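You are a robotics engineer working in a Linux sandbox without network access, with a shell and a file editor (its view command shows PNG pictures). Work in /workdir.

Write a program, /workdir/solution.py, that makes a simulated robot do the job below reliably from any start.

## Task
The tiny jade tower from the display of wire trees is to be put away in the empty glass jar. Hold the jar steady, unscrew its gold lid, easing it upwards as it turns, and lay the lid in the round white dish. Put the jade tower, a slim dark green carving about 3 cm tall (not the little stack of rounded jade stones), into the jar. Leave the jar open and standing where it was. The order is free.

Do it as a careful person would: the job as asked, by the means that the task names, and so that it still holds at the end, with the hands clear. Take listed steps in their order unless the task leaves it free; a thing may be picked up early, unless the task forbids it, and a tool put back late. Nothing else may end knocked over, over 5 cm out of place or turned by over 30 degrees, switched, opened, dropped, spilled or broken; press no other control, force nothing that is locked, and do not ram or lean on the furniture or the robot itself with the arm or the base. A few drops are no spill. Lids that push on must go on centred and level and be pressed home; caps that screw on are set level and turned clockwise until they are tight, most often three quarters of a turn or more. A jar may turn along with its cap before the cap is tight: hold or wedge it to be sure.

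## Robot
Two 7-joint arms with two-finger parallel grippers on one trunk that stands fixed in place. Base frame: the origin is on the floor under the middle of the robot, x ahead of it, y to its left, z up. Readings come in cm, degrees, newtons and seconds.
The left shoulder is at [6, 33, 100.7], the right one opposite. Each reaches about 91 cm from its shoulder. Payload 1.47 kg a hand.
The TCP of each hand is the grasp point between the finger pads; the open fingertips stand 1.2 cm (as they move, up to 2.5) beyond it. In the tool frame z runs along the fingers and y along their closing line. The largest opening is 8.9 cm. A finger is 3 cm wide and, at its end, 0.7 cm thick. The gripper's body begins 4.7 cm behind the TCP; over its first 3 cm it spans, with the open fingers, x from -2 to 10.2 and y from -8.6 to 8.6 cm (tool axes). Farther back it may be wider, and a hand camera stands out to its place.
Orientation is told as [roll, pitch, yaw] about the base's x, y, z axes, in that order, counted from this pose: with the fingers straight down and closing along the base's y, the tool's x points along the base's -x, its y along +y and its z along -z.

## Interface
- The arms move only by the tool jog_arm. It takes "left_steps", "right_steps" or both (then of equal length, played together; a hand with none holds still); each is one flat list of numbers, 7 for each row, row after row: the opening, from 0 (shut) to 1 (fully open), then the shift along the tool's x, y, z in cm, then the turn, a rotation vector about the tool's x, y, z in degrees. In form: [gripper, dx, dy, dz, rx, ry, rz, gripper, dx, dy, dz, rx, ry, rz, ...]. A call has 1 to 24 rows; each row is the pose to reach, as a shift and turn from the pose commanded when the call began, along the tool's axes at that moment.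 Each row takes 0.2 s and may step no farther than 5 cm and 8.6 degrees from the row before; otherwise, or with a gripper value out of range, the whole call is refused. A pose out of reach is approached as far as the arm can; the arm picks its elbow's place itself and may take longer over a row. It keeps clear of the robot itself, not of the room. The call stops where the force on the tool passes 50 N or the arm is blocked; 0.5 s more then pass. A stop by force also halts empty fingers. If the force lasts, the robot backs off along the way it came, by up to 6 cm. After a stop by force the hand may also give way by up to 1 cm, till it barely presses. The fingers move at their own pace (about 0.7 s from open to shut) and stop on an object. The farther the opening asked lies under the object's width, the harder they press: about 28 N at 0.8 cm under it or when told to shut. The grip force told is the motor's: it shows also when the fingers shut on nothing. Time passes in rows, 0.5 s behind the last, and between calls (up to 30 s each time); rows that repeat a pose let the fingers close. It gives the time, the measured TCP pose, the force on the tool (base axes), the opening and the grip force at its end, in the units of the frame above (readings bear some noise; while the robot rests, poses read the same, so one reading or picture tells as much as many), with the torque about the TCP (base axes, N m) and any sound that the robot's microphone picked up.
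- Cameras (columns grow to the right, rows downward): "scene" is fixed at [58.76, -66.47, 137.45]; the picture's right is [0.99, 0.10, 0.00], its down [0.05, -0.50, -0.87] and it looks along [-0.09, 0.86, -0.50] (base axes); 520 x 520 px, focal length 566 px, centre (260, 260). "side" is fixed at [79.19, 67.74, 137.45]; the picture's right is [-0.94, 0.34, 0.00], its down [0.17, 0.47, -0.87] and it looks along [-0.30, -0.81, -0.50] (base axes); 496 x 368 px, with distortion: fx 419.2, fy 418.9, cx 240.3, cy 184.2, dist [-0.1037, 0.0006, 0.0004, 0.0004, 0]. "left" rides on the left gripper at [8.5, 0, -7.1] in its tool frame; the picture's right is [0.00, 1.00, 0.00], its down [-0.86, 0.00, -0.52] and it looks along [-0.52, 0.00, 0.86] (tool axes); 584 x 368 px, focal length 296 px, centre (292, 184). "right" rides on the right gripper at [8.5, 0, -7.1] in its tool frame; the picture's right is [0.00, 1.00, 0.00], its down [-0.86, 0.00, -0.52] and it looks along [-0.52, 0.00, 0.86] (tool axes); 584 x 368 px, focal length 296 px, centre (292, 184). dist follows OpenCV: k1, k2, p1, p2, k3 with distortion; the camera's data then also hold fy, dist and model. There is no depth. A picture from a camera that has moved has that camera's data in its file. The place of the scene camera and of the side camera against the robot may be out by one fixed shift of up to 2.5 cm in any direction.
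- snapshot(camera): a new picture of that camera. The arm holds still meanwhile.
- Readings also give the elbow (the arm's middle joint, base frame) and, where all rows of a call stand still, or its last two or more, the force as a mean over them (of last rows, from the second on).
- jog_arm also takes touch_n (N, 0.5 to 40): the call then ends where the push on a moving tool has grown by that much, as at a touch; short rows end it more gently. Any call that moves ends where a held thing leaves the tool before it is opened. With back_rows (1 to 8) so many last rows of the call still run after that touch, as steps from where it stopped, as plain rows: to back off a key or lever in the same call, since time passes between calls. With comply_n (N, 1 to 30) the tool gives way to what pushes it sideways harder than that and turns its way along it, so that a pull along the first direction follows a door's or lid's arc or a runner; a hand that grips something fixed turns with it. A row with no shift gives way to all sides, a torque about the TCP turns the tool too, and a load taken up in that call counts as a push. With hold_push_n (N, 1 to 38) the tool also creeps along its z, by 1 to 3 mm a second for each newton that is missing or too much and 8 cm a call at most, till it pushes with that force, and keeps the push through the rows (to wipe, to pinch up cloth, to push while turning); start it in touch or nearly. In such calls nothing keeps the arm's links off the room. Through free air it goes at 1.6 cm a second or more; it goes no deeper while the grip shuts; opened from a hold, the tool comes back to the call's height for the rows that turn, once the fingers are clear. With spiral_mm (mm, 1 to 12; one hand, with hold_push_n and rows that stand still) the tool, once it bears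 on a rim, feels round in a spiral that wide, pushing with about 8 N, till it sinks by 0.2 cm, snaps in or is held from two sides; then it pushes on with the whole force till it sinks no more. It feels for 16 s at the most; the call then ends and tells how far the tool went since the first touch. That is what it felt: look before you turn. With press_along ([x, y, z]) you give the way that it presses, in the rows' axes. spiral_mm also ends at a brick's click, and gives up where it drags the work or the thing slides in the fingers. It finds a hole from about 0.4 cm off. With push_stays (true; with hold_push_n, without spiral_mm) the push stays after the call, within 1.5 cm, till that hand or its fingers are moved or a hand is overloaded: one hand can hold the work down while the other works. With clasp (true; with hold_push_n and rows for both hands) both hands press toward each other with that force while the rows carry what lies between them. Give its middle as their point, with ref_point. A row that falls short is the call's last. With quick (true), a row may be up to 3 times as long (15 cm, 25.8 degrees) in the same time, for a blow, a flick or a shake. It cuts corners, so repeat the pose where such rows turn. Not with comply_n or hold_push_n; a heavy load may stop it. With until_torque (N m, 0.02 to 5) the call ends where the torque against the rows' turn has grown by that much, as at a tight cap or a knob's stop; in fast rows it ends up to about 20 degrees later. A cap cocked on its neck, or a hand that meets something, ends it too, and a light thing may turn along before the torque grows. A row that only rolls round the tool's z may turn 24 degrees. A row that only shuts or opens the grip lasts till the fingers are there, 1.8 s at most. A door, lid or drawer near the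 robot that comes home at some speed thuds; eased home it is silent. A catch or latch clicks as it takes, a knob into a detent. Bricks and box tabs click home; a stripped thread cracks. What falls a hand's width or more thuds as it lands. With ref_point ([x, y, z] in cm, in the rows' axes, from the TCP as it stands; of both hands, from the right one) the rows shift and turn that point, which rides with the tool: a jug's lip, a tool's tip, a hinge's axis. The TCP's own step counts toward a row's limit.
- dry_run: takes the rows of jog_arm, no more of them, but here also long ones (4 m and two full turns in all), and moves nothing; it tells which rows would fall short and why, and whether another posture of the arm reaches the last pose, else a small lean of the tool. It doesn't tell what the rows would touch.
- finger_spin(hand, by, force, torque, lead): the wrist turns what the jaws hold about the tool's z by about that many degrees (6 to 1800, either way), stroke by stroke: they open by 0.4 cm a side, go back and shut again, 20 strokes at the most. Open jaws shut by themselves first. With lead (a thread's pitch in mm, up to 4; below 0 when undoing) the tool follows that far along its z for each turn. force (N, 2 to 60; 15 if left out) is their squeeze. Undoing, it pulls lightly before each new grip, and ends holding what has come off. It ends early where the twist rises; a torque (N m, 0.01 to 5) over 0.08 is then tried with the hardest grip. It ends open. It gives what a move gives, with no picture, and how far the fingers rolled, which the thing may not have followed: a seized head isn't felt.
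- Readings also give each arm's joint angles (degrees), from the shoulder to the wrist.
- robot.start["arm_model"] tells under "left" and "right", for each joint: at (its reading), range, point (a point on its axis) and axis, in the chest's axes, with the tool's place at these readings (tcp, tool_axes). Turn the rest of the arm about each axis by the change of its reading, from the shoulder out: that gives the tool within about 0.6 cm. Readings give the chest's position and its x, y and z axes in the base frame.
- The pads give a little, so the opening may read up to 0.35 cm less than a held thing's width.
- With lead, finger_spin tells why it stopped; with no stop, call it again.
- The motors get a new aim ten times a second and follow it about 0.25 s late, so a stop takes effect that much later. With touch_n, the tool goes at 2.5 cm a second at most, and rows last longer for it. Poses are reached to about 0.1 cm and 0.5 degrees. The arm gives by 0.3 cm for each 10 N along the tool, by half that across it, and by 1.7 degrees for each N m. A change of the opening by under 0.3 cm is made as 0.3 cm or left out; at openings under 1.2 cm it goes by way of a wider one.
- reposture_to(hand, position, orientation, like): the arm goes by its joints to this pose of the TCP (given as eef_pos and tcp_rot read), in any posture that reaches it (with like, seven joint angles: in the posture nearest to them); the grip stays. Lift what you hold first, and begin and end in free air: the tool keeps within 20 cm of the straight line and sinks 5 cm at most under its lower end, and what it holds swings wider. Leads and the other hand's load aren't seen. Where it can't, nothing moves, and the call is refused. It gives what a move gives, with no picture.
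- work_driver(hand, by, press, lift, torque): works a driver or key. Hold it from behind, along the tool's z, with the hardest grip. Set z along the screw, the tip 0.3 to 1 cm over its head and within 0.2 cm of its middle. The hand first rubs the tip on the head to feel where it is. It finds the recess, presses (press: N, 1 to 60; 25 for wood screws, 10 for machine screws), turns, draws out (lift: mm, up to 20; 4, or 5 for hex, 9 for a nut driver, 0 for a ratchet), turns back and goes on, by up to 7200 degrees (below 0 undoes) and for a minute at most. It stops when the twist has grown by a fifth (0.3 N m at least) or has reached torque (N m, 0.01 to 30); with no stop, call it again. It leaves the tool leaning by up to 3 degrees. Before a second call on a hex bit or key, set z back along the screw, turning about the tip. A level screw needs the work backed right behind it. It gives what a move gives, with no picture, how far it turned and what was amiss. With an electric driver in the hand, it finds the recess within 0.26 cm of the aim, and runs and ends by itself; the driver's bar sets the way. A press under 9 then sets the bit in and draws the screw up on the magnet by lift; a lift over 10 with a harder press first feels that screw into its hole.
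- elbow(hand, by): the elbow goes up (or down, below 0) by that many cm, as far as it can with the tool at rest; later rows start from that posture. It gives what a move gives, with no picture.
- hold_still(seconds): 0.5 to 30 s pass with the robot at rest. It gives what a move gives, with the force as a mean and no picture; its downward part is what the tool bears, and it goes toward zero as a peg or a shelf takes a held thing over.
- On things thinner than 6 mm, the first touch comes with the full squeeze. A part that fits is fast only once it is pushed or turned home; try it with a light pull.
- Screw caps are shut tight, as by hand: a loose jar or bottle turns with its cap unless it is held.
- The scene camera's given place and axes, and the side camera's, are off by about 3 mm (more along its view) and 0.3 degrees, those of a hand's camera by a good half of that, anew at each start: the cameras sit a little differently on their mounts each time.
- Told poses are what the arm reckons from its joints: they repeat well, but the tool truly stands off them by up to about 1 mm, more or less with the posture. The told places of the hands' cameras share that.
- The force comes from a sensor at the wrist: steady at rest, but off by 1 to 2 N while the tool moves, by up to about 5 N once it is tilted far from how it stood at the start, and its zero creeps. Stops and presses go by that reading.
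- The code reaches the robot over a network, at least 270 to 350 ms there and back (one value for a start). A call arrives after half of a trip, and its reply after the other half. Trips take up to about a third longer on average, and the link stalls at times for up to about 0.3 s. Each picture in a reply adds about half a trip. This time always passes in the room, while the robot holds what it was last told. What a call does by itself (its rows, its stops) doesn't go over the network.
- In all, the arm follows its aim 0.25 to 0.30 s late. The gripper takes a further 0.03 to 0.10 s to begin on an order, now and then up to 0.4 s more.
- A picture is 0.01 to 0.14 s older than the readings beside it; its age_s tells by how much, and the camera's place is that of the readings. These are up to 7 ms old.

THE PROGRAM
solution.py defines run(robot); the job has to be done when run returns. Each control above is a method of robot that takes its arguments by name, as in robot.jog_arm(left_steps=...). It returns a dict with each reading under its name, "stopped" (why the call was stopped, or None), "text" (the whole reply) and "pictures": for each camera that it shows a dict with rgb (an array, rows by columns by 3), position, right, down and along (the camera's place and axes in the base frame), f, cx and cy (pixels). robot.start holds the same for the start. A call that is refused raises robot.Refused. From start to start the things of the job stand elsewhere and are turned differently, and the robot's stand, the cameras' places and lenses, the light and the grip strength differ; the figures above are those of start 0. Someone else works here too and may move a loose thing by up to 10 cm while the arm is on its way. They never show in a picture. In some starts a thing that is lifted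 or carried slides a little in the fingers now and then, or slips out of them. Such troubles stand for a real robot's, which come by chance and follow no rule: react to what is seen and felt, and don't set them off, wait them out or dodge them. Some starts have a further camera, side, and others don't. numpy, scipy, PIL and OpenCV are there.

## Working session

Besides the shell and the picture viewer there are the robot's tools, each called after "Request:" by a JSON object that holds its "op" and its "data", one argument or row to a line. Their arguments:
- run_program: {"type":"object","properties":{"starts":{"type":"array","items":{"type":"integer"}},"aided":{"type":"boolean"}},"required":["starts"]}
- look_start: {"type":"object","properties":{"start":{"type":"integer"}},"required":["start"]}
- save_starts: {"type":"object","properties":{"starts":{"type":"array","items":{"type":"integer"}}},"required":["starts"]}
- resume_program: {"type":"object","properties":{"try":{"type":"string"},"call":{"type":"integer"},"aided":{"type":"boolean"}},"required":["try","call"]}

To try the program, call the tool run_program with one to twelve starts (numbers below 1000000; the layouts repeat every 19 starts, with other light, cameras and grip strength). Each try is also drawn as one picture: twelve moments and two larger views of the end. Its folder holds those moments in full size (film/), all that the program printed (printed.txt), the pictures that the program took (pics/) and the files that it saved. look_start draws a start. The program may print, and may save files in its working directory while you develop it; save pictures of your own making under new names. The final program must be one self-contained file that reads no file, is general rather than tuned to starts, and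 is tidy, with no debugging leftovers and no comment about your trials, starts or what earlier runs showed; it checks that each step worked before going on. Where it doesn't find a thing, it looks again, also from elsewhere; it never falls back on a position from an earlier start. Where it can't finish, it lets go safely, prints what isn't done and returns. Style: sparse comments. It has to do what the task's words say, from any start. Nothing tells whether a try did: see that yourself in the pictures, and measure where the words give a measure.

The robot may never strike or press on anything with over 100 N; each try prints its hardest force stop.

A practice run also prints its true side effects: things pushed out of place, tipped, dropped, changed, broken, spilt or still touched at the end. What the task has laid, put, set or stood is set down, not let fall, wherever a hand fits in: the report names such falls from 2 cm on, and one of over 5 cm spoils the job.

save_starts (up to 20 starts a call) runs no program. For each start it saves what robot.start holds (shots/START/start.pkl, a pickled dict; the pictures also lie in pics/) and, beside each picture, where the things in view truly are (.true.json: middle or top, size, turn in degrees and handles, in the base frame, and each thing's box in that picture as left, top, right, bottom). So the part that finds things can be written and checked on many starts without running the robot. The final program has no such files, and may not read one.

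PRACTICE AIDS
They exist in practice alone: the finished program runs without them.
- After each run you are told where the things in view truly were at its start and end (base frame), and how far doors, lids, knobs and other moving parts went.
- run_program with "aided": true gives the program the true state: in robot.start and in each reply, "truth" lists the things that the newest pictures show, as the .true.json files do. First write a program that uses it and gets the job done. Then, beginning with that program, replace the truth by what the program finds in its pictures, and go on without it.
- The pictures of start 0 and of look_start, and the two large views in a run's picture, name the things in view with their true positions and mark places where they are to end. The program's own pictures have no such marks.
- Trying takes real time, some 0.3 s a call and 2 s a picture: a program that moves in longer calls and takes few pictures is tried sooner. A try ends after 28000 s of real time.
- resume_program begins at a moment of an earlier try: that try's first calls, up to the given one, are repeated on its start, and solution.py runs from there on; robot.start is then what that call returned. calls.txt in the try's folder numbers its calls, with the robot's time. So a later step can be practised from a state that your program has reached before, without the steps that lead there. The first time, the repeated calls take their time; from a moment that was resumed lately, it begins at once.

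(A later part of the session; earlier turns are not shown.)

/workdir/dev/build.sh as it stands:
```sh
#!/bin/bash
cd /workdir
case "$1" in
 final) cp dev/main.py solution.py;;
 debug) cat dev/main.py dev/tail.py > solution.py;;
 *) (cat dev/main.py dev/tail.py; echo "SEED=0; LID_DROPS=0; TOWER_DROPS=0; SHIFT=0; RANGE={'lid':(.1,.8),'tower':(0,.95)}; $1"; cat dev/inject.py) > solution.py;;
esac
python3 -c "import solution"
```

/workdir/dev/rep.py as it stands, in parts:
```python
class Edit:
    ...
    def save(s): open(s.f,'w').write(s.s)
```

```bash
cd /workdir && dev/build.sh final && cd dev && python3 plan_test.py 2>&1 | cut -c1-250 | head -22; sed -n 1,30p grid_test.py; (time python3 grid_test.py) 2>&1 | tail -40
```

```text
0 [61.3 -8.2] [0.  0.1] 0.4s r h27 t80 j7 -160 room 9.0 0.0s | slide 0 | True | l h-94 t0 j7 101 room 9.0 0.0s | l h-134 t0 j7 66 room 9.0 0.0s | r h-0 t33 j7 -144 room 0.5 0.0s | r h4 t33 j7 -127 room 9.0 0.1s | r h4 t0 j7 -162 room 5.5 0.1s
1 [46.9 26.9] [0.4 0. ] 0.4s r h27 t80 j7 -155 room 9.0 0.0s | slide 0 | True | l h-62 t0 j7 104 room 9.0 0.0s | l h-102 t0 j7 70 room 9.0 0.0s | r h-0 t33 j7 -144 room 0.5 0.0s | r h36 t33 j7 -143 room 9.0 0.1s | r h-84 t0 j7 -43 room 9.0 0.2s
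2 [52.4 19.7] [0.6 0.3] 0.4s r h27 t80 j7 -156 room 9.0 0.0s | slide 0 | True | l h-69 t0 j7 102 room 9.0 0.0s | l h-89 t0 j7 88 room 9.0 0.0s | r h-0 t33 j7 -149 room 0.5 0.0s | r h29 t33 j7 -141 room 9.0 0.1s | r h-71 t0 j7 -64 room 9.0 0.2s
3 [53.1  0.9] [0.6 0. ] 0.7s r h27 t80 j7 -163 room 9.0 0.0s | slide 0 | True | l h-82 t0 j7 106 room 9.0 0.0s | l h-142 t0 j7 50 room 9.0 0.0s | r h-0 t33 j7 -149 room 0.5 0.0s | r h16 t33 j7 -122 room 9.0 0.1s | r h16 t0 j7 -162 room 9.0 0.0s
4 [56.3 12.3] [0.6 0.6] 0.4s r h27 t80 j7 -157 room 9.0 0.0s | slide 0 | True | l h-76 t0 j7 105 room 9.0 0.0s | l h-76 t0 j7 112 room 9.0 0.0s | r h-0 t33 j7 -144 room 0.5 0.0s | r h22 t33 j7 -138 room 9.0 0.1s | r h122 t0 j7 104 room 9.0 0.1s
5 [40.4 27.3] [0.4 0.3] 0.3s r h27 t80 j7 -158 room 9.0 0.0s | slide 0 | True | l h-58 t0 j7 104 room 9.0 0.0s | l h-58 t0 j7 111 room 9.0 0.0s | r h-0 t33 j7 -140 room 0.5 0.0s | r h40 t33 j7 -140 room 9.0 0.1s | r h-40 t0 j7 -85 room 9.0 0.2s
6 [65.6  2.4] [0.4 0.3] 0.3s r h27 t80 j7 -155 room 9.0 0.0s | slide 0 | True | l h-87 t0 j7 103 room 9.0 0.0s | l h-87 t0 j7 110 room 9.0 0.0s | r h-0 t33 j7 -144 room 0.5 0.0s | r h11 t33 j7 -140 room 4.4 0.1s | r h131 t0 j7 85 room 5.9 0.1s
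7 [41.3 14.8] [0.3 0.5] 0.3s r h27 t80 j7 -165 room 9.0 0.0s | slide 0 | True | l h-64 t0 j7 115 room 9.0 0.0s | l h-84 t0 j7 102 room 9.0 0.0s | r h-0 t33 j7 -144 room 0.5 0.0s | r h34 t33 j7 -124 room 9.0 0.1s | r h34 t0 j7 -162 room 9.0 0.1s
8 [55.  11.2] [0.2 0.4] 0.3s r h27 t80 j7 -159 room 9.0 0.0s | slide 0 | True | l h-76 t0 j7 94 room 9.0 0.0s | l h-136 t0 j7 38 room 9.0 0.0s | r h-0 t33 j7 -149 room 0.5 0.0s | r h22 t33 j7 -136 room 9.0 0.1s | r h-18 t0 j7 -124 room 9.0 0.1s
9 [58.3 25.1] [0.6 0.2] 0.3s r h27 t80 j7 -148 room 9.0 0.0s | slide 0 | True | l h-70 t0 j7 94 room 9.0 0.0s | l h-70 t0 j7 100 room 9.0 0.0s | r h-0 t33 j7 -140 room 0.5 0.0s | r h28 t33 j7 -147 room 9.0 0.1s | r h-132 t15 j7 -0 room 9.0 0.3s
10 [41.3 21.5] [0.3 0.3] 0.3s r h27 t80 j7 -162 room 9.0 0.0s | slide 0 | True | l h-61 t0 j7 104 room 9.0 0.0s | l h-61 t0 j7 111 room 9.0 0.0s | r h-0 t33 j7 -149 room 0.5 0.0s | r h37 t33 j7 -135 room 9.0 0.1s | r h-3 t0 j7 -124 room 9.0 0.1s
11 [53.2 -2.6] [0.4 0.1] 0.3s r h27 t80 j7 -164 room 9.0 0.0s | slide 0 | True | l h-85 t0 j7 76 room 9.0 0.0s | l h-85 t0 j7 84 room 9.0 0.0s | r h-0 t33 j7 -144 room 0.5 0.0s | r h13 t33 j7 -119 room 9.0 0.1s | r h13 t0 j7 -162 room 9.0 0.1s
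12 [43.   2.5] [0.3 0.3] 0.3s r h27 t80 j7 -168 room 9.0 0.0s | slide 0 | True | l h-74 t0 j7 85 room 9.0 0.0s | l h-74 t0 j7 92 room 9.0 0.0s | r h-0 t33 j7 -144 room 0.5 0.0s | r h24 t33 j7 -114 room 9.0 0.1s | r h24 t0 j7 -162 room 9.0 0.1s
13 [63.6 15.6] [0.3 0.2] 0.3s r h27 t80 j7 -150 room 7.1 0.0s | slide 0 | True | l h-78 t0 j7 109 room 8.3 0.0s | l h-78 t0 j7 115 room 7.4 0.0s | r h-0 t33 j7 -145 room 0.5 0.0s | r h20 t33 j7 -145 room 8.0 0.1s | r h-140 t15 j7 0 room 9.0 0.3s
14 [55.6 -3.5] [0.3 0.7] 0.7s r h27 t80 j7 -163 room 9.0 0.0s | slide 0 | True | l h-87 t0 j7 65 room 9.0 0.0s | l h-87 t0 j7 72 room 9.0 0.0s | r h-0 t33 j7 -140 room 0.5 0.0s | r h11 t33 j7 -121 room 9.0 0.1s | r h11 t0 j7 -162 room 9.0 0.1s
15 [50.9 11.4] [0.2 0.4] 0.4s r h27 t80 j7 -161 room 9.0 0.0s | slide 0 | True | l h-73 t0 j7 109 room 9.0 0.0s | l h-133 t0 j7 54 room 9.0 0.0s | r h-0 t33 j7 -144 room 0.5 0.0s | r h25 t33 j7 -132 room 9.0 0.1s | r h25 t0 j7 -162 room 9.0 0.1s
16 [54.5 12.5] [0.2 0.2] 0.3s r h27 t80 j7 -159 room 9.0 0.0s | slide 0 | True | l h-75 t0 j7 112 room 6.1 0.0s | l h-135 t0 j7 57 room 7.4 0.0s | r h-0 t33 j7 -145 room 0.5 0.0s | r h23 t33 j7 -137 room 7.8 0.1s | r h-37 t0 j7 -105 room 9.0 0.1s
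17 [43.5  8.3] [0.1 0.2] 0.3s r h27 t80 j7 -166 room 9.0 0.0s | slide 0 | True | l h-70 t0 j7 88 room 9.0 0.0s | l h-70 t0 j7 94 room 9.0 0.0s | r h-0 t33 j7 -140 room 0.5 0.0s | r h28 t33 j7 -118 room 9.0 0.1s | r h28 t0 j7 -162 room 9.0 0.0s
18 [ 47.6 -13.1] [0.2 0.3] 0.3s r h34 t80 j7 -168 room 9.0 0.1s | slide 0 | True | l h-92 t0 j7 95 room 9.0 0.0s | l h-92 t0 j7 103 room 9.0 0.0s | r h-0 t33 j7 -149 room 0.5 0.0s | r h6 t33 j7 -116 room 9.0 0.1s | r h6 t0 j7 -162 room 9.0 0.0s
[[-169. -110. -169.   35. -169.  -89. -169.]
 [ 169.  112.  169.  175.  169.  172.  169.]]
import sys,time; sys.path.insert(0,'/workdir/dev')
from plan_test import *
i,s,K=next(shots())
for y in range(-18,56,6):
    row=[]
    for x in (41,46,52,58,64,68,71):
        j=setup(s,K); j.jar.at=jar=np.array([x,y,LID_TOP]); j.dish.at=np.array([0,90,DISH_RIM])
        o=plan(j,j.hold_jar)
        if o=='NONE': row.append('  none  '); continue
        h=j.right.bearing(jar)+float(o.split()[1][1:]); first=lean(h+145,0); inward=-flat(j.left.bearing(jar))
        k=next((k for k in range(14) if j.left.solve((at_height(jar+k*inward,94.7),first)) is not None),99)
        ok=j.left.solve((at_height(jar+(k+8)*inward,99.7),first)) is not None
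        row.append(f'{o.split()[1]:>4s} s{k:<2d}'+(' ' if ok else '!'))
    print(y,*row,sep='\t')
-18	 h50 s0  	 h34 s0  	 h27 s0  	 h27 s4  	 h27 s8  	 h27 s11 	 h27 s99 
-12	 h42 s0  	 h34 s0  	 h27 s0  	 h27 s0  	 h27 s5  	 h27 s8  	 h27 s10 
-6	 h34 s0  	 h27 s0  	 h27 s0  	 h27 s0  	 h27 s1  	 h27 s4  	 h27 s7  
0	 h34 s0  	 h27 s0  	 h27 s0  	 h27 s0  	 h27 s0  	 h27 s1  	 h27 s4  
6	 h27 s0  	 h27 s0  	 h27 s0  	 h27 s0  	 h27 s0  	 h27 s0  	 h27 s2  
12	 h27 s0  	 h27 s0  	 h27 s0  	 h27 s0  	 h27 s0  	 h27 s0  	 h27 s0  
18	 h27 s0  	 h27 s0  	 h27 s0  	 h27 s0  	 h27 s0  	 h27 s0  	 h27 s0  
24	 h27 s0  	 h27 s0  	 h27 s0  	 h27 s0  	 h27 s0  	 h27 s0  	 h27 s0  
30	 h27 s0  	 h27 s0  	 h27 s0  	 h27 s0  	 h27 s0  	 h20 s0  	  none  
36	 h27 s0  	 h27 s0  	 h27 s0  	 h27 s0  	  none  	  none  	  none  
42	 h27 s0  	 h27 s0  	 h27 s0  	  none  	  none  	  none  	  none  
48	 h27 s0  	  none  	  none  	  none  	  none  	  none  	  none  
54	  none  	  none  	  none  	  none  	  none  	  none  	  none  

real	0m6.340s
user	0m6.505s
sys	0m0.040s
```

Request:
{"op": "run_program", "data": {
  "starts": [300,301,302,303,304,305,306,307,308,309,310,311]
}}

```text
start 300: the program ran to its end; ended at 149 s after 79 calls; force stops 0; side effects: none; picture: runs/027_start300/film.png
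truly, at the start (base frame, cm): empty bead jar middle [50.9, 11.4, 82.6], turned -161.0 degrees; bead dish middle [59.0, 30.8, 80.6], turned -165.0 degrees; jade carving middle [77.0, -5.8, 85.4], turned -90.0 degrees; lid of the empty bead jar middle [50.9, 11.4, 86.9], turned -161.0 degrees; small bead plant middle [74.2, 26.4, 81.5], turned -90.0 degrees; garnet chip tree middle [76.2, 15.9, 82.1], turned -90.0 degrees
truly, at the end (base frame, cm): empty bead jar middle [50.9, 11.4, 82.6], turned -157.0 degrees; bead dish middle [59.0, 30.8, 80.6], turned -165.0 degrees; jade carving middle [50.0, 12.5, 79.9], turned -96.0 degrees; trailing bead plant middle [75.3, 55.3, 83.7], turned -90.0 degrees; lid of the empty bead jar middle [59.0, 30.8, 79.4], turned 113.0 degrees; flat copper tree middle [75.8, 43.9, 82.1], turned -90.0 degrees; white pitted pebble middle [76.8, -5.9, 82.2], turned -90.0 degrees; lacy copper tree middle [80.1, 66.1, 84.6], turned -90.0 degrees; coiled wire willow middle [79.7, -7.9, 90.3], turned -90.0 degrees; little copper tree middle [76.1, 34.6, 82.0], turned -90.0 degrees; bead lavender pot middle [75.7, 2.3, 83.3], turned -90.0 degrees
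Done: the lid is in the dish and the tower in the jar.

start 301: the program ran to its end; ended at 156 s after 79 calls; force stops 0; side effects: none; picture: runs/027_start301/film.png
truly, at the start (base frame, cm): empty bead jar middle [54.5, 12.5, 82.6], turned -169.0 degrees; bead dish middle [61.2, 26.2, 80.6], turned -50.0 degrees; jade carving middle [82.0, -0.8, 85.4], turned -90.0 degrees; lid of the empty bead jar middle [54.5, 12.5, 86.9], turned -169.0 degrees
truly, at the end (base frame, cm): empty bead jar middle [54.4, 12.4, 82.6], turned -169.0 degrees; bead dish middle [61.2, 26.2, 80.6], turned -50.0 degrees; jade carving middle [53.4, 12.6, 79.0], turned -13.0 degrees; lid of the empty bead jar middle [61.3, 26.1, 79.4], turned 110.0 degrees; flat copper tree middle [80.8, 48.9, 82.1], turned -90.0 degrees
Done: the lid is in the dish and the tower in the jar.

start 302: the program ran to its end; ended at 245 s after 118 calls; force stops 0; side effects: none; picture: runs/027_start302/film.png
truly, at the start (base frame, cm): empty bead jar middle [43.5, 8.3, 82.6], turned 18.0 degrees; bead dish middle [53.1, 51.8, 80.6], turned -140.0 degrees; jade carving middle [77.0, -0.8, 85.4], turned -90.0 degrees; lid of the empty bead jar middle [43.5, 8.3, 86.9], turned 18.0 degrees
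truly, at the end (base frame, cm): empty bead jar middle [43.5, 8.2, 82.6], turned 18.0 degrees; bead dish middle [52.8, 51.7, 80.6], turned -140.0 degrees; jade carving middle [42.5, 7.9, 79.0], turned 132.0 degrees; lid of the empty bead jar middle [52.7, 51.7, 79.4], turned -62.0 degrees; trailing bead plant middle [75.3, 60.3, 83.7], turned -90.0 degrees; flat copper tree middle [75.8, 48.9, 82.1], turned -90.0 degrees; little copper tree middle [76.1, 39.6, 82.0], turned -90.0 degrees; lacy copper tree middle [80.1, 71.1, 84.6], turned -90.0 degrees; mixed chip tree middle [86.0, 58.3, 84.3], turned -90.0 degrees; white pitted pebble middle [76.8, -0.9, 82.2], turned -90.0 degrees; small bead plant middle [74.2, 31.4, 81.5], turned -90.0 degrees; coiled wire willow middle [79.7, -2.9, 90.3], turned -90.0 degrees
Problem: the right hand lost what it held.
Problem: the right hand lost what it held.
Done: the lid is in the dish and the tower in the jar.

start 303: the program ran to its end; ended at 153 s after 80 calls; force stops 0; side effects: none; picture: runs/027_start303/film.png
truly, at the start (base frame, cm): empty bead jar middle [47.6, -13.1, 82.6], turned -150.0 degrees; bead dish middle [45.4, 27.8, 80.6], turned 141.0 degrees; jade carving middle [77.0, -10.8, 85.4], turned -90.0 degrees; lid of the empty bead jar middle [47.6, -13.1, 86.9], turned -150.0 degrees
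truly, at the end (base frame, cm): empty bead jar middle [47.6, -13.1, 82.6], turned -149.0 degrees; bead dish middle [45.4, 27.8, 80.6], turned 141.0 degrees; jade carving middle [47.8, -13.7, 79.0], turned -156.0 degrees; trailing bead plant middle [75.3, 50.3, 83.7], turned -90.0 degrees; lid of the empty bead jar middle [45.4, 27.7, 79.4], turned 121.0 degrees; white pitted pebble middle [76.8, -10.9, 82.2], turned -90.0 degrees; lacy copper tree middle [80.1, 61.1, 84.6], turned -90.0 degrees; flat copper tree middle [75.8, 38.9, 82.1], turned -90.0 degrees; coiled wire willow middle [79.7, -12.9, 90.3], turned -90.0 degrees; bead lavender pot middle [75.7, -2.7, 83.3], turned -90.0 degrees; mixed chip tree middle [86.0, 48.3, 84.3], turned -90.0 degrees
Done: the lid is in the dish and the tower in the jar.

start 304: the program ran to its end; ended at 151 s after 78 calls; force stops 0; side effects: none; picture: runs/027_start304/film.png
truly, at the start (base frame, cm): empty bead jar middle [61.3, -8.2, 82.6], turned 67.0 degrees; bead dish middle [61.8, 18.7, 80.6], turned -165.0 degrees; jade carving middle [77.0, -5.8, 85.4], turned -90.0 degrees; lid of the empty bead jar middle [61.3, -8.2, 86.9], turned 67.0 degrees
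truly, at the end (base frame, cm): empty bead jar middle [61.3, -8.3, 82.6], turned 66.0 degrees; bead dish middle [61.7, 18.7, 80.6], turned -165.0 degrees; jade carving middle [60.5, -7.1, 79.9], turned -97.0 degrees; trailing bead plant middle [75.3, 55.3, 83.7], turned -90.0 degrees; flat copper tree middle [75.8, 43.9, 82.1], turned -90.0 degrees; lacy copper tree middle [80.1, 66.1, 84.6], turned -90.0 degrees; white pitted pebble middle [76.8, -5.9, 82.2], turned -90.0 degrees; coiled wire willow middle [79.7, -7.9, 90.3], turned -90.0 degrees; mixed chip tree middle [86.0, 53.3, 84.3], turned -90.0 degrees; little copper tree middle [76.1, 34.6, 82.0], turned -90.0 degrees; bead lavender pot middle [75.7, 2.3, 83.3], turned -90.0 degrees
Done: the lid is in the dish and the tower in the jar.

start 305: the program ran to its end; ended at 158 s after 79 calls; force stops 0; side effects: none; picture: runs/027_start305/film.png
truly, at the start (base frame, cm): empty bead jar middle [46.9, 26.9, 82.6], turned -99.0 degrees; bead dish middle [56.5, 45.0, 80.6], turned -114.0 degrees; jade carving middle [77.0, -5.8, 85.4], turned -90.0 degrees; lid of the empty bead jar middle [46.9, 26.9, 86.9], turned -99.0 degrees; white pitted pebble middle [76.8, -5.9, 82.2], turned -90.0 degrees
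truly, at the end (base frame, cm): empty bead jar middle [46.6, 26.7, 82.6], turned -104.0 degrees; bead dish middle [56.6, 44.9, 80.6], turned -113.0 degrees; jade carving middle [45.3, 27.3, 80.0], turned -67.0 degrees; lid of the empty bead jar middle [56.5, 45.0, 79.4], turned -179.0 degrees; trailing bead plant middle [75.3, 55.3, 83.7], turned -90.0 degrees; flat copper tree middle [75.8, 43.9, 82.1], turned -90.0 degrees; white pitted pebble middle [76.8, -5.9, 82.2], turned -90.0 degrees; lacy copper tree middle [80.1, 66.1, 84.6], turned -90.0 degrees; coiled wire willow middle [79.7, -7.9, 90.3], turned -90.0 degrees; mixed chip tree middle [86.0, 53.3, 84.3], turned -90.0 degrees; little copper tree middle [76.1, 34.6, 82.0], turned -90.0 degrees; bead lavender pot middle [75.7, 2.3, 83.3], turned -90.0 degrees
Done: the lid is in the dish and the tower in the jar.

start 306: the program ran to its end; ended at 148 s after 79 calls; force stops 0; side effects: none; picture: runs/027_start306/film.png
truly, at the start (base frame, cm): empty bead jar middle [52.4, 19.7, 82.6], turned 151.0 degrees; bead dish middle [56.1, 41.0, 80.6], turned -129.0 degrees; jade carving middle [77.0, -10.8, 85.4], turned -90.0 degrees; lid of the empty bead jar middle [52.4, 19.7, 86.9], turned 151.0 degrees
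truly, at the end (base frame, cm): empty bead jar middle [52.3, 19.6, 82.6], turned 151.0 degrees; bead dish middle [55.9, 40.9, 80.6], turned -130.0 degrees; jade carving middle [51.4, 18.8, 79.0], turned -90.0 degrees; lid of the empty bead jar middle [55.9, 40.9, 79.4], turned 62.0 degrees; trailing bead plant middle [75.3, 50.3, 83.7], turned -90.0 degrees; white pitted pebble middle [76.8, -10.9, 82.2], turned -90.0 degrees; lacy copper tree middle [80.1, 61.1, 84.6], turned -90.0 degrees; flat copper tree middle [75.8, 38.9, 82.1], turned -90.0 degrees; coiled wire willow middle [79.7, -12.9, 90.3], turned -90.0 degrees; bead lavender pot middle [75.7, -2.7, 83.3], turned -90.0 degrees; mixed chip tree middle [86.0, 48.3, 84.3], turned -90.0 degrees
Done: the lid is in the dish and the tower in the jar.

start 307: the program ran to its end; ended at 146 s after 79 calls; force stops 0; side effects: none; picture: runs/027_start307/film.png
truly, at the start (base frame, cm): empty bead jar middle [53.1, 0.9, 82.6], turned -83.0 degrees; bead dish middle [67.4, 24.3, 80.6], turned -95.0 degrees; jade carving middle [82.0, -5.8, 85.4], turned -90.0 degrees; lid of the empty bead jar middle [53.1, 0.9, 86.9], turned -83.0 degrees
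truly, at the end (base frame, cm): empty bead jar middle [52.9, 0.8, 82.6], turned -81.0 degrees; bead dish middle [67.3, 24.3, 80.6], turned -95.0 degrees; jade carving middle [51.8, 1.6, 79.9], turned -86.0 degrees; trailing bead plant middle [80.3, 55.3, 83.7], turned -90.0 degrees; flat copper tree middle [80.8, 43.9, 82.1], turned -90.0 degrees
Done: the lid is in the dish and the tower in the jar.

start 308: the program ran to its end; ended at 167 s after 82 calls; force stops 0; side effects: none; picture: runs/027_start308/film.png
truly, at the start (base frame, cm): empty bead jar middle [56.3, 12.3, 82.6], turned 141.0 degrees; bead dish middle [45.6, 32.4, 80.6], turned 132.0 degrees; jade carving middle [77.0, -5.8, 85.4], turned -90.0 degrees; lid of the empty bead jar middle [56.3, 12.3, 86.9], turned 141.0 degrees; small bead plant middle [74.2, 26.5, 81.5], turned -90.0 degrees; garnet chip tree middle [76.2, 15.9, 82.1], turned -90.0 degrees
truly, at the end (base frame, cm): empty bead jar middle [56.1, 12.3, 82.6], turned 142.0 degrees; bead dish middle [45.7, 32.4, 80.6], turned 132.0 degrees; jade carving middle [55.7, 13.3, 79.0], turned -170.0 degrees; lid of the empty bead jar middle [45.7, 32.4, 79.4], turned 62.0 degrees; white pitted pebble middle [76.8, -5.9, 82.2], turned -90.0 degrees; coiled wire willow middle [79.7, -7.9, 90.3], turned -90.0 degrees; bead lavender pot middle [75.7, 2.3, 83.3], turned -90.0 degrees
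Done: the lid is in the dish and the tower in the jar.

start 309: the program ran to its end; ended at 142 s after 78 calls; force stops 0; side effects: none; picture: runs/027_start309/film.png
truly, at the start (base frame, cm): empty bead jar middle [40.4, 27.3, 82.6], turned -1.0 degrees; bead dish middle [48.1, 46.9, 80.6], turned 163.0 degrees; jade carving middle [77.0, -0.8, 85.4], turned -90.0 degrees; lid of the empty bead jar middle [40.4, 27.3, 86.9], turned -1.0 degrees; trailing bead plant middle [75.3, 60.3, 83.7], turned -90.0 degrees; flat copper tree middle [75.8, 48.9, 82.1], turned -90.0 degrees
truly, at the end (base frame, cm): empty bead jar middle [40.3, 27.3, 82.6], turned 1.0 degrees; bead dish middle [48.0, 46.8, 80.6], turned 162.0 degrees; jade carving middle [39.8, 27.2, 79.0], turned -3.0 degrees; lid of the empty bead jar middle [48.1, 46.8, 79.4], turned -84.0 degrees; trailing bead plant middle [75.3, 60.3, 83.7], turned -90.0 degrees; flat copper tree middle [75.8, 48.9, 82.1], turned -90.0 degrees; little copper tree middle [76.1, 39.7, 82.0], turned -90.0 degrees; lacy copper tree middle [80.1, 71.1, 84.6], turned -90.0 degrees; mixed chip tree middle [86.0, 58.3, 84.3], turned -90.0 degrees; white pitted pebble middle [76.8, -0.9, 82.2], turned -90.0 degrees; small bead plant middle [74.2, 31.5, 81.5], turned -90.0 degrees; coiled wire willow middle [79.7, -2.9, 90.3], turned -90.0 degrees
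Done: the lid is in the dish and the tower in the jar.

start 310: the program ran to its end; ended at 170 s after 82 calls; force stops 0; side effects: none; picture: runs/027_start310/film.png
truly, at the start (base frame, cm): empty bead jar middle [65.6, 2.4, 82.6], turned -34.0 degrees; bead dish middle [48.1, 25.6, 80.6], turned 40.0 degrees; jade carving middle [77.0, -5.8, 85.4], turned -90.0 degrees; lid of the empty bead jar middle [65.6, 2.4, 86.9], turned -34.0 degrees
truly, at the end (base frame, cm): empty bead jar middle [65.5, 2.3, 82.6], turned -34.0 degrees; bead dish middle [48.0, 25.6, 80.6], turned 40.0 degrees; jade carving middle [64.5, 3.6, 80.1], turned -86.0 degrees; trailing bead plant middle [75.3, 55.3, 83.7], turned -90.0 degrees; flat copper tree middle [75.8, 43.9, 82.1], turned -90.0 degrees; lid of the empty bead jar middle [48.0, 25.6, 79.4], turned -114.0 degrees; lacy copper tree middle [80.1, 66.1, 84.6], turned -90.0 degrees; white pitted pebble middle [76.8, -5.9, 82.2], turned -90.0 degrees; coiled wire willow middle [79.7, -7.9, 90.3], turned -90.0 degrees; mixed chip tree middle [86.0, 53.3, 84.3], turned -90.0 degrees; little copper tree middle [76.1, 34.6, 82.0], turned -90.0 degrees; bead lavender pot middle [75.7, 2.3, 83.3], turned -90.0 degrees
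Done: the lid is in the dish and the tower in the jar.

start 311: the program ran to its end; ended at 146 s after 79 calls; force stops 0; side effects: none; picture: runs/027_start311/film.png
truly, at the start (base frame, cm): empty bead jar middle [41.3, 14.8, 82.6], turned 112.0 degrees; bead dish middle [55.6, 33.2, 80.6], turned -49.0 degrees; jade carving middle [77.0, -5.8, 85.4], turned -90.0 degrees; lid of the empty bead jar middle [41.3, 14.8, 86.9], turned 112.0 degrees
truly, at the end (base frame, cm): empty bead jar middle [41.2, 14.8, 82.6], turned 115.0 degrees; bead dish middle [55.5, 33.1, 80.6], turned -49.0 degrees; jade carving middle [41.4, 14.7, 80.0], turned -82.0 degrees; lid of the empty bead jar middle [55.5, 33.0, 79.4], turned 35.0 degrees; trailing bead plant middle [75.3, 55.3, 83.7], turned -90.0 degrees; flat copper tree middle [75.8, 43.9, 82.1], turned -90.0 degrees; lacy copper tree middle [80.1, 66.1, 84.6], turned -90.0 degrees; white pitted pebble middle [76.8, -5.9, 82.2], turned -90.0 degrees; coiled wire willow middle [79.7, -7.9, 90.3], turned -90.0 degrees; mixed chip tree middle [86.0, 53.3, 84.3], turned -90.0 degrees; little copper tree middle [76.1, 34.7, 82.0], turned -90.0 degrees; bead lavender pot middle [75.7, 2.3, 83.3], turned -90.0 degrees
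Done: the lid is in the dish and the tower in the jar.
```

Request:
{"op": "run_program", "data": {
  "starts": [312,313,314,315,316,317,318,8641,45007,271828,555555,901234]
}}

```text
start 312: the program ran to its end; ended at 150 s after 79 calls; force stops 0; side effects: none; picture: runs/028_start312/film.png
truly, at the start (base frame, cm): empty bead jar middle [55.0, 11.2, 82.6], turned 28.0 degrees; bead dish middle [62.7, 42.7, 80.6], turned -111.0 degrees; jade carving middle [82.0, -5.8, 85.4], turned -90.0 degrees; lid of the empty bead jar middle [55.0, 11.2, 86.9], turned 28.0 degrees
truly, at the end (base frame, cm): empty bead jar middle [55.0, 11.2, 82.6], turned 26.0 degrees; bead dish middle [62.8, 42.7, 80.6], turned -111.0 degrees; jade carving middle [53.7, 11.9, 80.0], turned -63.0 degrees; lid of the empty bead jar middle [62.8, 42.8, 79.4], turned -49.0 degrees; trailing bead plant middle [80.3, 55.3, 83.7], turned -90.0 degrees; flat copper tree middle [80.8, 43.9, 82.1], turned -90.0 degrees
Done: the lid is in the dish and the tower in the jar.

start 313: the program ran to its end; ended at 164 s after 81 calls; force stops 0; side effects: none; picture: runs/028_start313/film.png
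truly, at the start (base frame, cm): empty bead jar middle [58.3, 25.1, 82.6], turned -102.0 degrees; bead dish middle [49.3, 45.8, 80.6], turned -17.0 degrees; jade carving middle [77.0, -0.8, 85.4], turned -90.0 degrees; lid of the empty bead jar middle [58.3, 25.1, 86.9], turned -102.0 degrees; white pitted pebble middle [76.8, -0.9, 82.2], turned -90.0 degrees; bead lavender pot middle [75.7, 7.3, 83.3], turned -90.0 degrees; coiled wire willow middle [79.7, -2.9, 90.3], turned -90.0 degrees; amber chip tree middle [79.4, 13.1, 86.2], turned -90.0 degrees
truly, at the end (base frame, cm): empty bead jar middle [58.0, 25.0, 82.6], turned -93.0 degrees; bead dish middle [49.1, 45.8, 80.6], turned -17.0 degrees; jade carving middle [56.7, 25.0, 79.9], turned -82.0 degrees; lid of the empty bead jar middle [49.1, 45.8, 79.4], turned 179.0 degrees; trailing bead plant middle [75.3, 60.3, 83.7], turned -90.0 degrees; flat copper tree middle [75.8, 48.9, 82.1], turned -90.0 degrees; little copper tree middle [76.1, 39.6, 82.0], turned -90.0 degrees; lacy copper tree middle [80.1, 71.1, 84.6], turned -90.0 degrees; white pitted pebble middle [76.8, -0.9, 82.2], turned -90.0 degrees; mixed chip tree middle [86.0, 58.3, 84.3], turned -90.0 degrees; small bead plant middle [74.2, 31.4, 81.5], turned -90.0 degrees; coiled wire willow middle [79.7, -2.9, 90.3], turned -90.0 degrees
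Done: the lid is in the dish and the tower in the jar.

start 314: the program ran to its end; ended at 151 s after 79 calls; force stops 0; side effects: none; picture: runs/028_start314/film.png
truly, at the start (base frame, cm): empty bead jar middle [41.3, 21.5, 82.6], turned -100.0 degrees; bead dish middle [47.2, 43.9, 80.6], turned -147.0 degrees; jade carving middle [77.0, -10.8, 85.4], turned -90.0 degrees; lid of the empty bead jar middle [41.3, 21.5, 86.9], turned -100.0 degrees
truly, at the end (base frame, cm): empty bead jar middle [41.3, 21.4, 82.6], turned -101.0 degrees; bead dish middle [47.3, 44.0, 80.6], turned -147.0 degrees; jade carving middle [39.9, 21.7, 80.0], turned -50.0 degrees; lid of the empty bead jar middle [47.2, 44.0, 79.4], turned 180.0 degrees; trailing bead plant middle [75.3, 50.3, 83.7], turned -90.0 degrees; white pitted pebble middle [76.8, -10.9, 82.2], turned -90.0 degrees; lacy copper tree middle [80.1, 61.1, 84.6], turned -90.0 degrees; flat copper tree middle [75.8, 38.9, 82.1], turned -90.0 degrees; coiled wire willow middle [79.7, -12.9, 90.3], turned -90.0 degrees; bead lavender pot middle [75.7, -2.7, 83.3], turned -90.0 degrees; mixed chip tree middle [86.0, 48.3, 84.3], turned -90.0 degrees
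Done: the lid is in the dish and the tower in the jar.

start 315: the program ran to its end; ended at 155 s after 80 calls; force stops 0; side effects: none; picture: runs/028_start315/film.png
truly, at the start (base frame, cm): empty bead jar middle [53.2, -2.6, 82.6], turned 18.0 degrees; bead dish middle [47.9, 46.9, 80.6], turned 143.0 degrees; jade carving middle [77.0, -5.8, 85.4], turned -90.0 degrees; lid of the empty bead jar middle [53.2, -2.6, 86.9], turned 18.0 degrees
truly, at the end (base frame, cm): empty bead jar middle [53.1, -2.8, 82.6], turned 14.0 degrees; bead dish middle [47.8, 46.9, 80.6], turned 143.0 degrees; jade carving middle [52.0, -1.9, 80.0], turned -78.0 degrees; lid of the empty bead jar middle [47.8, 46.9, 79.4], turned -57.0 degrees; trailing bead plant middle [75.3, 55.3, 83.7], turned -90.0 degrees; flat copper tree middle [75.8, 43.9, 82.1], turned -90.0 degrees; lacy copper tree middle [80.1, 66.1, 84.6], turned -90.0 degrees; white pitted pebble middle [76.8, -5.9, 82.2], turned -90.0 degrees; coiled wire willow middle [79.7, -7.9, 90.3], turned -90.0 degrees; mixed chip tree middle [86.0, 53.3, 84.3], turned -90.0 degrees; little copper tree middle [76.1, 34.6, 82.0], turned -90.0 degrees; bead lavender pot middle [75.7, 2.3, 83.3], turned -90.0 degrees
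Done: the lid is in the dish and the tower in the jar.

start 316: the program ran to its end; ended at 193 s after 98 calls; force stops 0; side effects: none; picture: runs/028_start316/film.png
truly, at the start (base frame, cm): empty bead jar middle [43.0, 2.5, 82.6], turned 168.0 degrees; bead dish middle [45.1, 48.0, 80.6], turned 21.0 degrees; jade carving middle [77.0, -5.8, 85.4], turned -90.0 degrees; lid of the empty bead jar middle [43.0, 2.5, 86.9], turned 168.0 degrees
truly, at the end (base frame, cm): empty bead jar middle [42.9, 2.6, 82.6], turned 171.0 degrees; bead dish middle [45.1, 47.9, 80.6], turned 21.0 degrees; jade carving middle [42.3, 2.6, 79.0], turned -146.0 degrees; lid of the empty bead jar middle [45.2, 47.9, 79.4], turned 34.0 degrees; trailing bead plant middle [75.3, 55.3, 83.7], turned -90.0 degrees; flat copper tree middle [75.8, 43.9, 82.1], turned -90.0 degrees; lacy copper tree middle [80.1, 66.1, 84.6], turned -90.0 degrees; white pitted pebble middle [76.8, -5.9, 82.2], turned -90.0 degrees; coiled wire willow middle [79.7, -7.9, 90.3], turned -90.0 degrees; mixed chip tree middle [86.0, 53.3, 84.3], turned -90.0 degrees; little copper tree middle [76.1, 34.6, 82.0], turned -90.0 degrees
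Problem: the left hand lost what it held.
Done: the lid is in the dish and the tower in the jar.

start 317: the program ran to its end; ended at 165 s after 82 calls; force stops 0; side effects: none; picture: runs/028_start317/film.png
truly, at the start (base frame, cm): empty bead jar middle [63.6, 15.6, 82.6], turned -138.0 degrees; bead dish middle [50.8, 27.8, 80.6], turned 1.0 degrees; jade carving middle [82.0, -0.8, 85.4], turned -90.0 degrees; lid of the empty bead jar middle [63.6, 15.6, 86.9], turned -138.0 degrees
truly, at the end (base frame, cm): empty bead jar middle [63.4, 15.7, 82.6], turned -137.0 degrees; bead dish middle [51.0, 27.8, 80.6], turned 1.0 degrees; jade carving middle [63.6, 17.0, 79.9], turned -136.0 degrees; lid of the empty bead jar middle [51.0, 27.7, 79.4], turned 151.0 degrees; trailing bead plant middle [80.3, 60.3, 83.7], turned -90.0 degrees; flat copper tree middle [80.8, 48.9, 82.1], turned -90.0 degrees
Done: the lid is in the dish and the tower in the jar.

start 318: the program ran to its end; ended at 152 s after 82 calls; force stops 0; side effects: none; picture: runs/028_start318/film.png
truly, at the start (base frame, cm): empty bead jar middle [55.6, -3.5, 82.6], turned -109.0 degrees; bead dish middle [46.4, 53.8, 80.6], turned 92.0 degrees; jade carving middle [77.0, -0.8, 85.4], turned -90.0 degrees; lid of the empty bead jar middle [55.6, -3.5, 86.9], turned -109.0 degrees
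truly, at the end (base frame, cm): empty bead jar middle [55.6, -3.5, 82.6], turned -109.0 degrees; bead dish middle [46.1, 53.7, 80.6], turned 92.0 degrees; jade carving middle [56.2, -4.1, 79.0], turned -140.0 degrees; lid of the empty bead jar middle [46.0, 53.6, 79.4], turned 172.0 degrees; trailing bead plant middle [75.3, 60.3, 83.7], turned -90.0 degrees; flat copper tree middle [75.8, 48.9, 82.1], turned -90.0 degrees; little copper tree middle [76.1, 39.6, 82.0], turned -90.0 degrees; mixed chip tree middle [86.0, 58.3, 84.3], turned -90.0 degrees; white pitted pebble middle [76.8, -0.9, 82.2], turned -90.0 degrees; small bead plant middle [74.2, 31.4, 81.5], turned -90.0 degrees; coiled wire willow middle [79.7, -2.9, 90.3], turned -90.0 degrees
Done: the lid is in the dish and the tower in the jar.

start 8641: the program ran to its end; ended at 147 s after 79 calls; force stops 0; side effects: none; picture: runs/028_start8641/film.png
truly, at the start (base frame, cm): empty bead jar middle [50.9, 11.4, 82.6], turned -161.0 degrees; bead dish middle [59.0, 30.8, 80.6], turned -165.0 degrees; jade carving middle [77.0, -5.8, 85.4], turned -90.0 degrees; lid of the empty bead jar middle [50.9, 11.4, 86.9], turned -161.0 degrees
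truly, at the end (base frame, cm): empty bead jar middle [50.8, 11.3, 82.6], turned -160.0 degrees; bead dish middle [58.9, 30.9, 80.6], turned -166.0 degrees; jade carving middle [49.5, 11.7, 79.9], turned -64.0 degrees; trailing bead plant middle [75.3, 55.3, 83.7], turned -90.0 degrees; lid of the empty bead jar middle [58.9, 31.0, 79.4], turned 118.0 degrees; flat copper tree middle [75.8, 43.9, 82.1], turned -90.0 degrees; white pitted pebble middle [76.8, -5.9, 82.2], turned -90.0 degrees; lacy copper tree middle [80.1, 66.1, 84.6], turned -90.0 degrees; coiled wire willow middle [79.7, -7.9, 90.3], turned -90.0 degrees; mixed chip tree middle [86.0, 53.3, 84.3], turned -90.0 degrees; little copper tree middle [76.1, 34.6, 82.0], turned -90.0 degrees; bead lavender pot middle [75.7, 2.3, 83.3], turned -90.0 degrees
Done: the lid is in the dish and the tower in the jar.

start 45007: the program ran to its end; ended at 149 s after 79 calls; force stops 0; side effects: none; picture: runs/028_start45007/film.png
truly, at the start (base frame, cm): empty bead jar middle [50.9, 11.4, 82.6], turned -161.0 degrees; bead dish middle [59.0, 30.8, 80.6], turned -165.0 degrees; jade carving middle [77.0, -5.8, 85.4], turned -90.0 degrees; lid of the empty bead jar middle [50.9, 11.4, 86.9], turned -161.0 degrees
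truly, at the end (base frame, cm): empty bead jar middle [50.9, 11.5, 82.6], turned -158.0 degrees; bead dish middle [58.8, 30.6, 80.6], turned -165.0 degrees; jade carving middle [50.1, 12.6, 79.9], turned -100.0 degrees; trailing bead plant middle [75.3, 55.3, 83.7], turned -90.0 degrees; lid of the empty bead jar middle [58.8, 30.7, 79.4], turned 109.0 degrees; flat copper tree middle [75.8, 43.9, 82.1], turned -90.0 degrees; lacy copper tree middle [80.1, 66.1, 84.6], turned -90.0 degrees; white pitted pebble middle [76.8, -5.9, 82.2], turned -90.0 degrees; mixed chip tree middle [86.0, 53.3, 84.3], turned -90.0 degrees; coiled wire willow middle [79.7, -7.9, 90.3], turned -90.0 degrees; little copper tree middle [76.1, 34.7, 82.0], turned -90.0 degrees; bead lavender pot middle [75.7, 2.3, 83.3], turned -90.0 degrees
Done: the lid is in the dish and the tower in the jar.

start 271828: the program ran to its end; ended at 152 s after 81 calls; force stops 0; side effects: none; picture: runs/028_start271828/film.png
truly, at the start (base frame, cm): empty bead jar middle [55.6, -3.5, 82.6], turned -109.0 degrees; bead dish middle [46.4, 53.8, 80.6], turned 92.0 degrees; jade carving middle [77.0, -0.8, 85.4], turned -90.0 degrees; lid of the empty bead jar middle [55.6, -3.5, 86.9], turned -109.0 degrees
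truly, at the end (base frame, cm): empty bead jar middle [55.6, -3.6, 82.6], turned -108.0 degrees; bead dish middle [46.2, 53.7, 80.6], turned 92.0 degrees; jade carving middle [55.3, -2.2, 80.0], turned -103.0 degrees; lid of the empty bead jar middle [46.2, 53.7, 79.4], turned 171.0 degrees; trailing bead plant middle [75.3, 60.3, 83.7], turned -90.0 degrees; flat copper tree middle [75.8, 48.9, 82.1], turned -90.0 degrees; little copper tree middle [76.1, 39.6, 82.0], turned -90.0 degrees; lacy copper tree middle [80.1, 71.1, 84.6], turned -90.0 degrees; mixed chip tree middle [86.0, 58.3, 84.3], turned -90.0 degrees; white pitted pebble middle [76.8, -0.9, 82.2], turned -90.0 degrees; small bead plant middle [74.2, 31.4, 81.5], turned -90.0 degrees; coiled wire willow middle [79.7, -2.9, 90.3], turned -90.0 degrees
Done: the lid is in the dish and the tower in the jar.

start 555555: the program ran to its end; ended at 153 s after 80 calls; force stops 0; side effects: none; picture: runs/028_start555555/film.png
truly, at the start (base frame, cm): empty bead jar middle [55.6, -3.5, 82.6], turned -109.0 degrees; bead dish middle [46.4, 53.8, 80.6], turned 92.0 degrees; jade carving middle [77.0, -0.8, 85.4], turned -90.0 degrees; lid of the empty bead jar middle [55.6, -3.5, 86.9], turned -109.0 degrees
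truly, at the end (base frame, cm): empty bead jar middle [55.4, -3.6, 82.6], turned -109.0 degrees; bead dish middle [46.4, 53.8, 80.6], turned 92.0 degrees; jade carving middle [54.0, -2.8, 80.1], turned -62.0 degrees; lid of the empty bead jar middle [46.4, 53.9, 79.4], turned 172.0 degrees; trailing bead plant middle [75.3, 60.3, 83.7], turned -90.0 degrees; flat copper tree middle [75.8, 48.9, 82.1], turned -90.0 degrees; little copper tree middle [76.1, 39.6, 82.0], turned -90.0 degrees; lacy copper tree middle [80.1, 71.1, 84.6], turned -90.0 degrees; mixed chip tree middle [86.0, 58.3, 84.3], turned -90.0 degrees; white pitted pebble middle [76.8, -0.9, 82.2], turned -90.0 degrees; small bead plant middle [74.2, 31.4, 81.5], turned -90.0 degrees; coiled wire willow middle [79.7, -2.9, 90.3], turned -90.0 degrees
Done: the lid is in the dish and the tower in the jar.

start 901234: the program ran to its end; ended at 149 s after 79 calls; force stops 0; side effects: none; picture: runs/028_start901234/film.png
truly, at the start (base frame, cm): empty bead jar middle [41.3, 14.8, 82.6], turned 112.0 degrees; bead dish middle [55.6, 33.2, 80.6], turned -49.0 degrees; jade carving middle [77.0, -5.8, 85.4], turned -90.0 degrees; lid of the empty bead jar middle [41.3, 14.8, 86.9], turned 112.0 degrees
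truly, at the end (base frame, cm): empty bead jar middle [40.8, 14.8, 82.6], turned 120.0 degrees; bead dish middle [55.7, 33.2, 80.6], turned -49.0 degrees; jade carving middle [40.2, 13.5, 79.9], turned -58.0 degrees; lid of the empty bead jar middle [55.6, 33.1, 79.4], turned 34.0 degrees; trailing bead plant middle [75.3, 55.3, 83.7], turned -90.0 degrees; flat copper tree middle [75.8, 43.9, 82.1], turned -90.0 degrees; white pitted pebble middle [76.8, -5.9, 82.2], turned -90.0 degrees; lacy copper tree middle [80.1, 66.1, 84.6], turned -90.0 degrees; coiled wire willow middle [79.7, -7.9, 90.3], turned -90.0 degrees; mixed chip tree middle [86.0, 53.3, 84.3], turned -90.0 degrees; little copper tree middle [76.1, 34.6, 82.0], turned -90.0 degrees; bead lavender pot middle [75.7, 2.3, 83.3], turned -90.0 degrees
Done: the lid is in the dish and the tower in the jar.
```

```bash
cd /workdir && cmp solution.py dev/main.py && cmp solution.py runs/028_start901234/solution.py && echo same && awk 'length>120' solution.py | wc -l && python3 - <<'EOF'
import glob
from PIL import Image
ims=[Image.open(sorted(glob.glob(f'runs/{r}/pics/*_left.png'))[-1]) for r in ('027_start304','027_start307')]
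o=Image.new('RGB',(sum(i.width for i in ims),max(i.height for i in ims)))
x=0
for i in ims: o.paste(i,(x,0)); x+=i.width
o.save('/tmp/check2.png')
EOF
```

```text
same
0
```

View /tmp/check2.png

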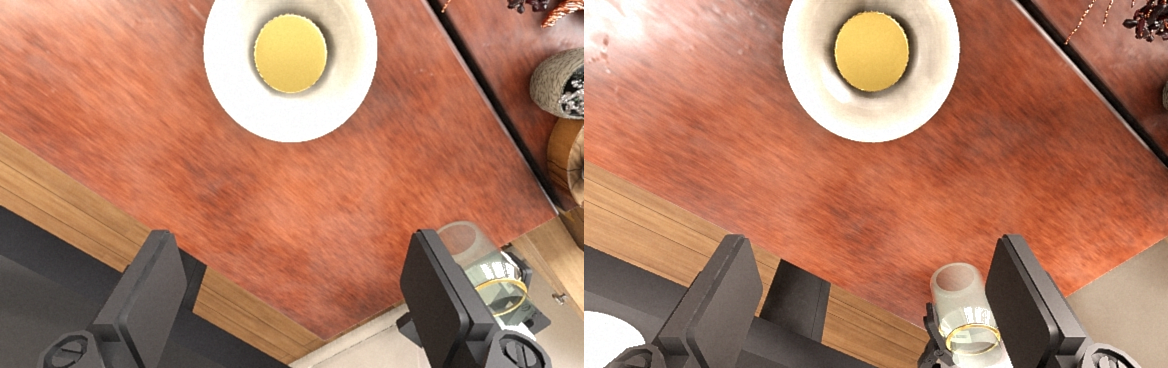

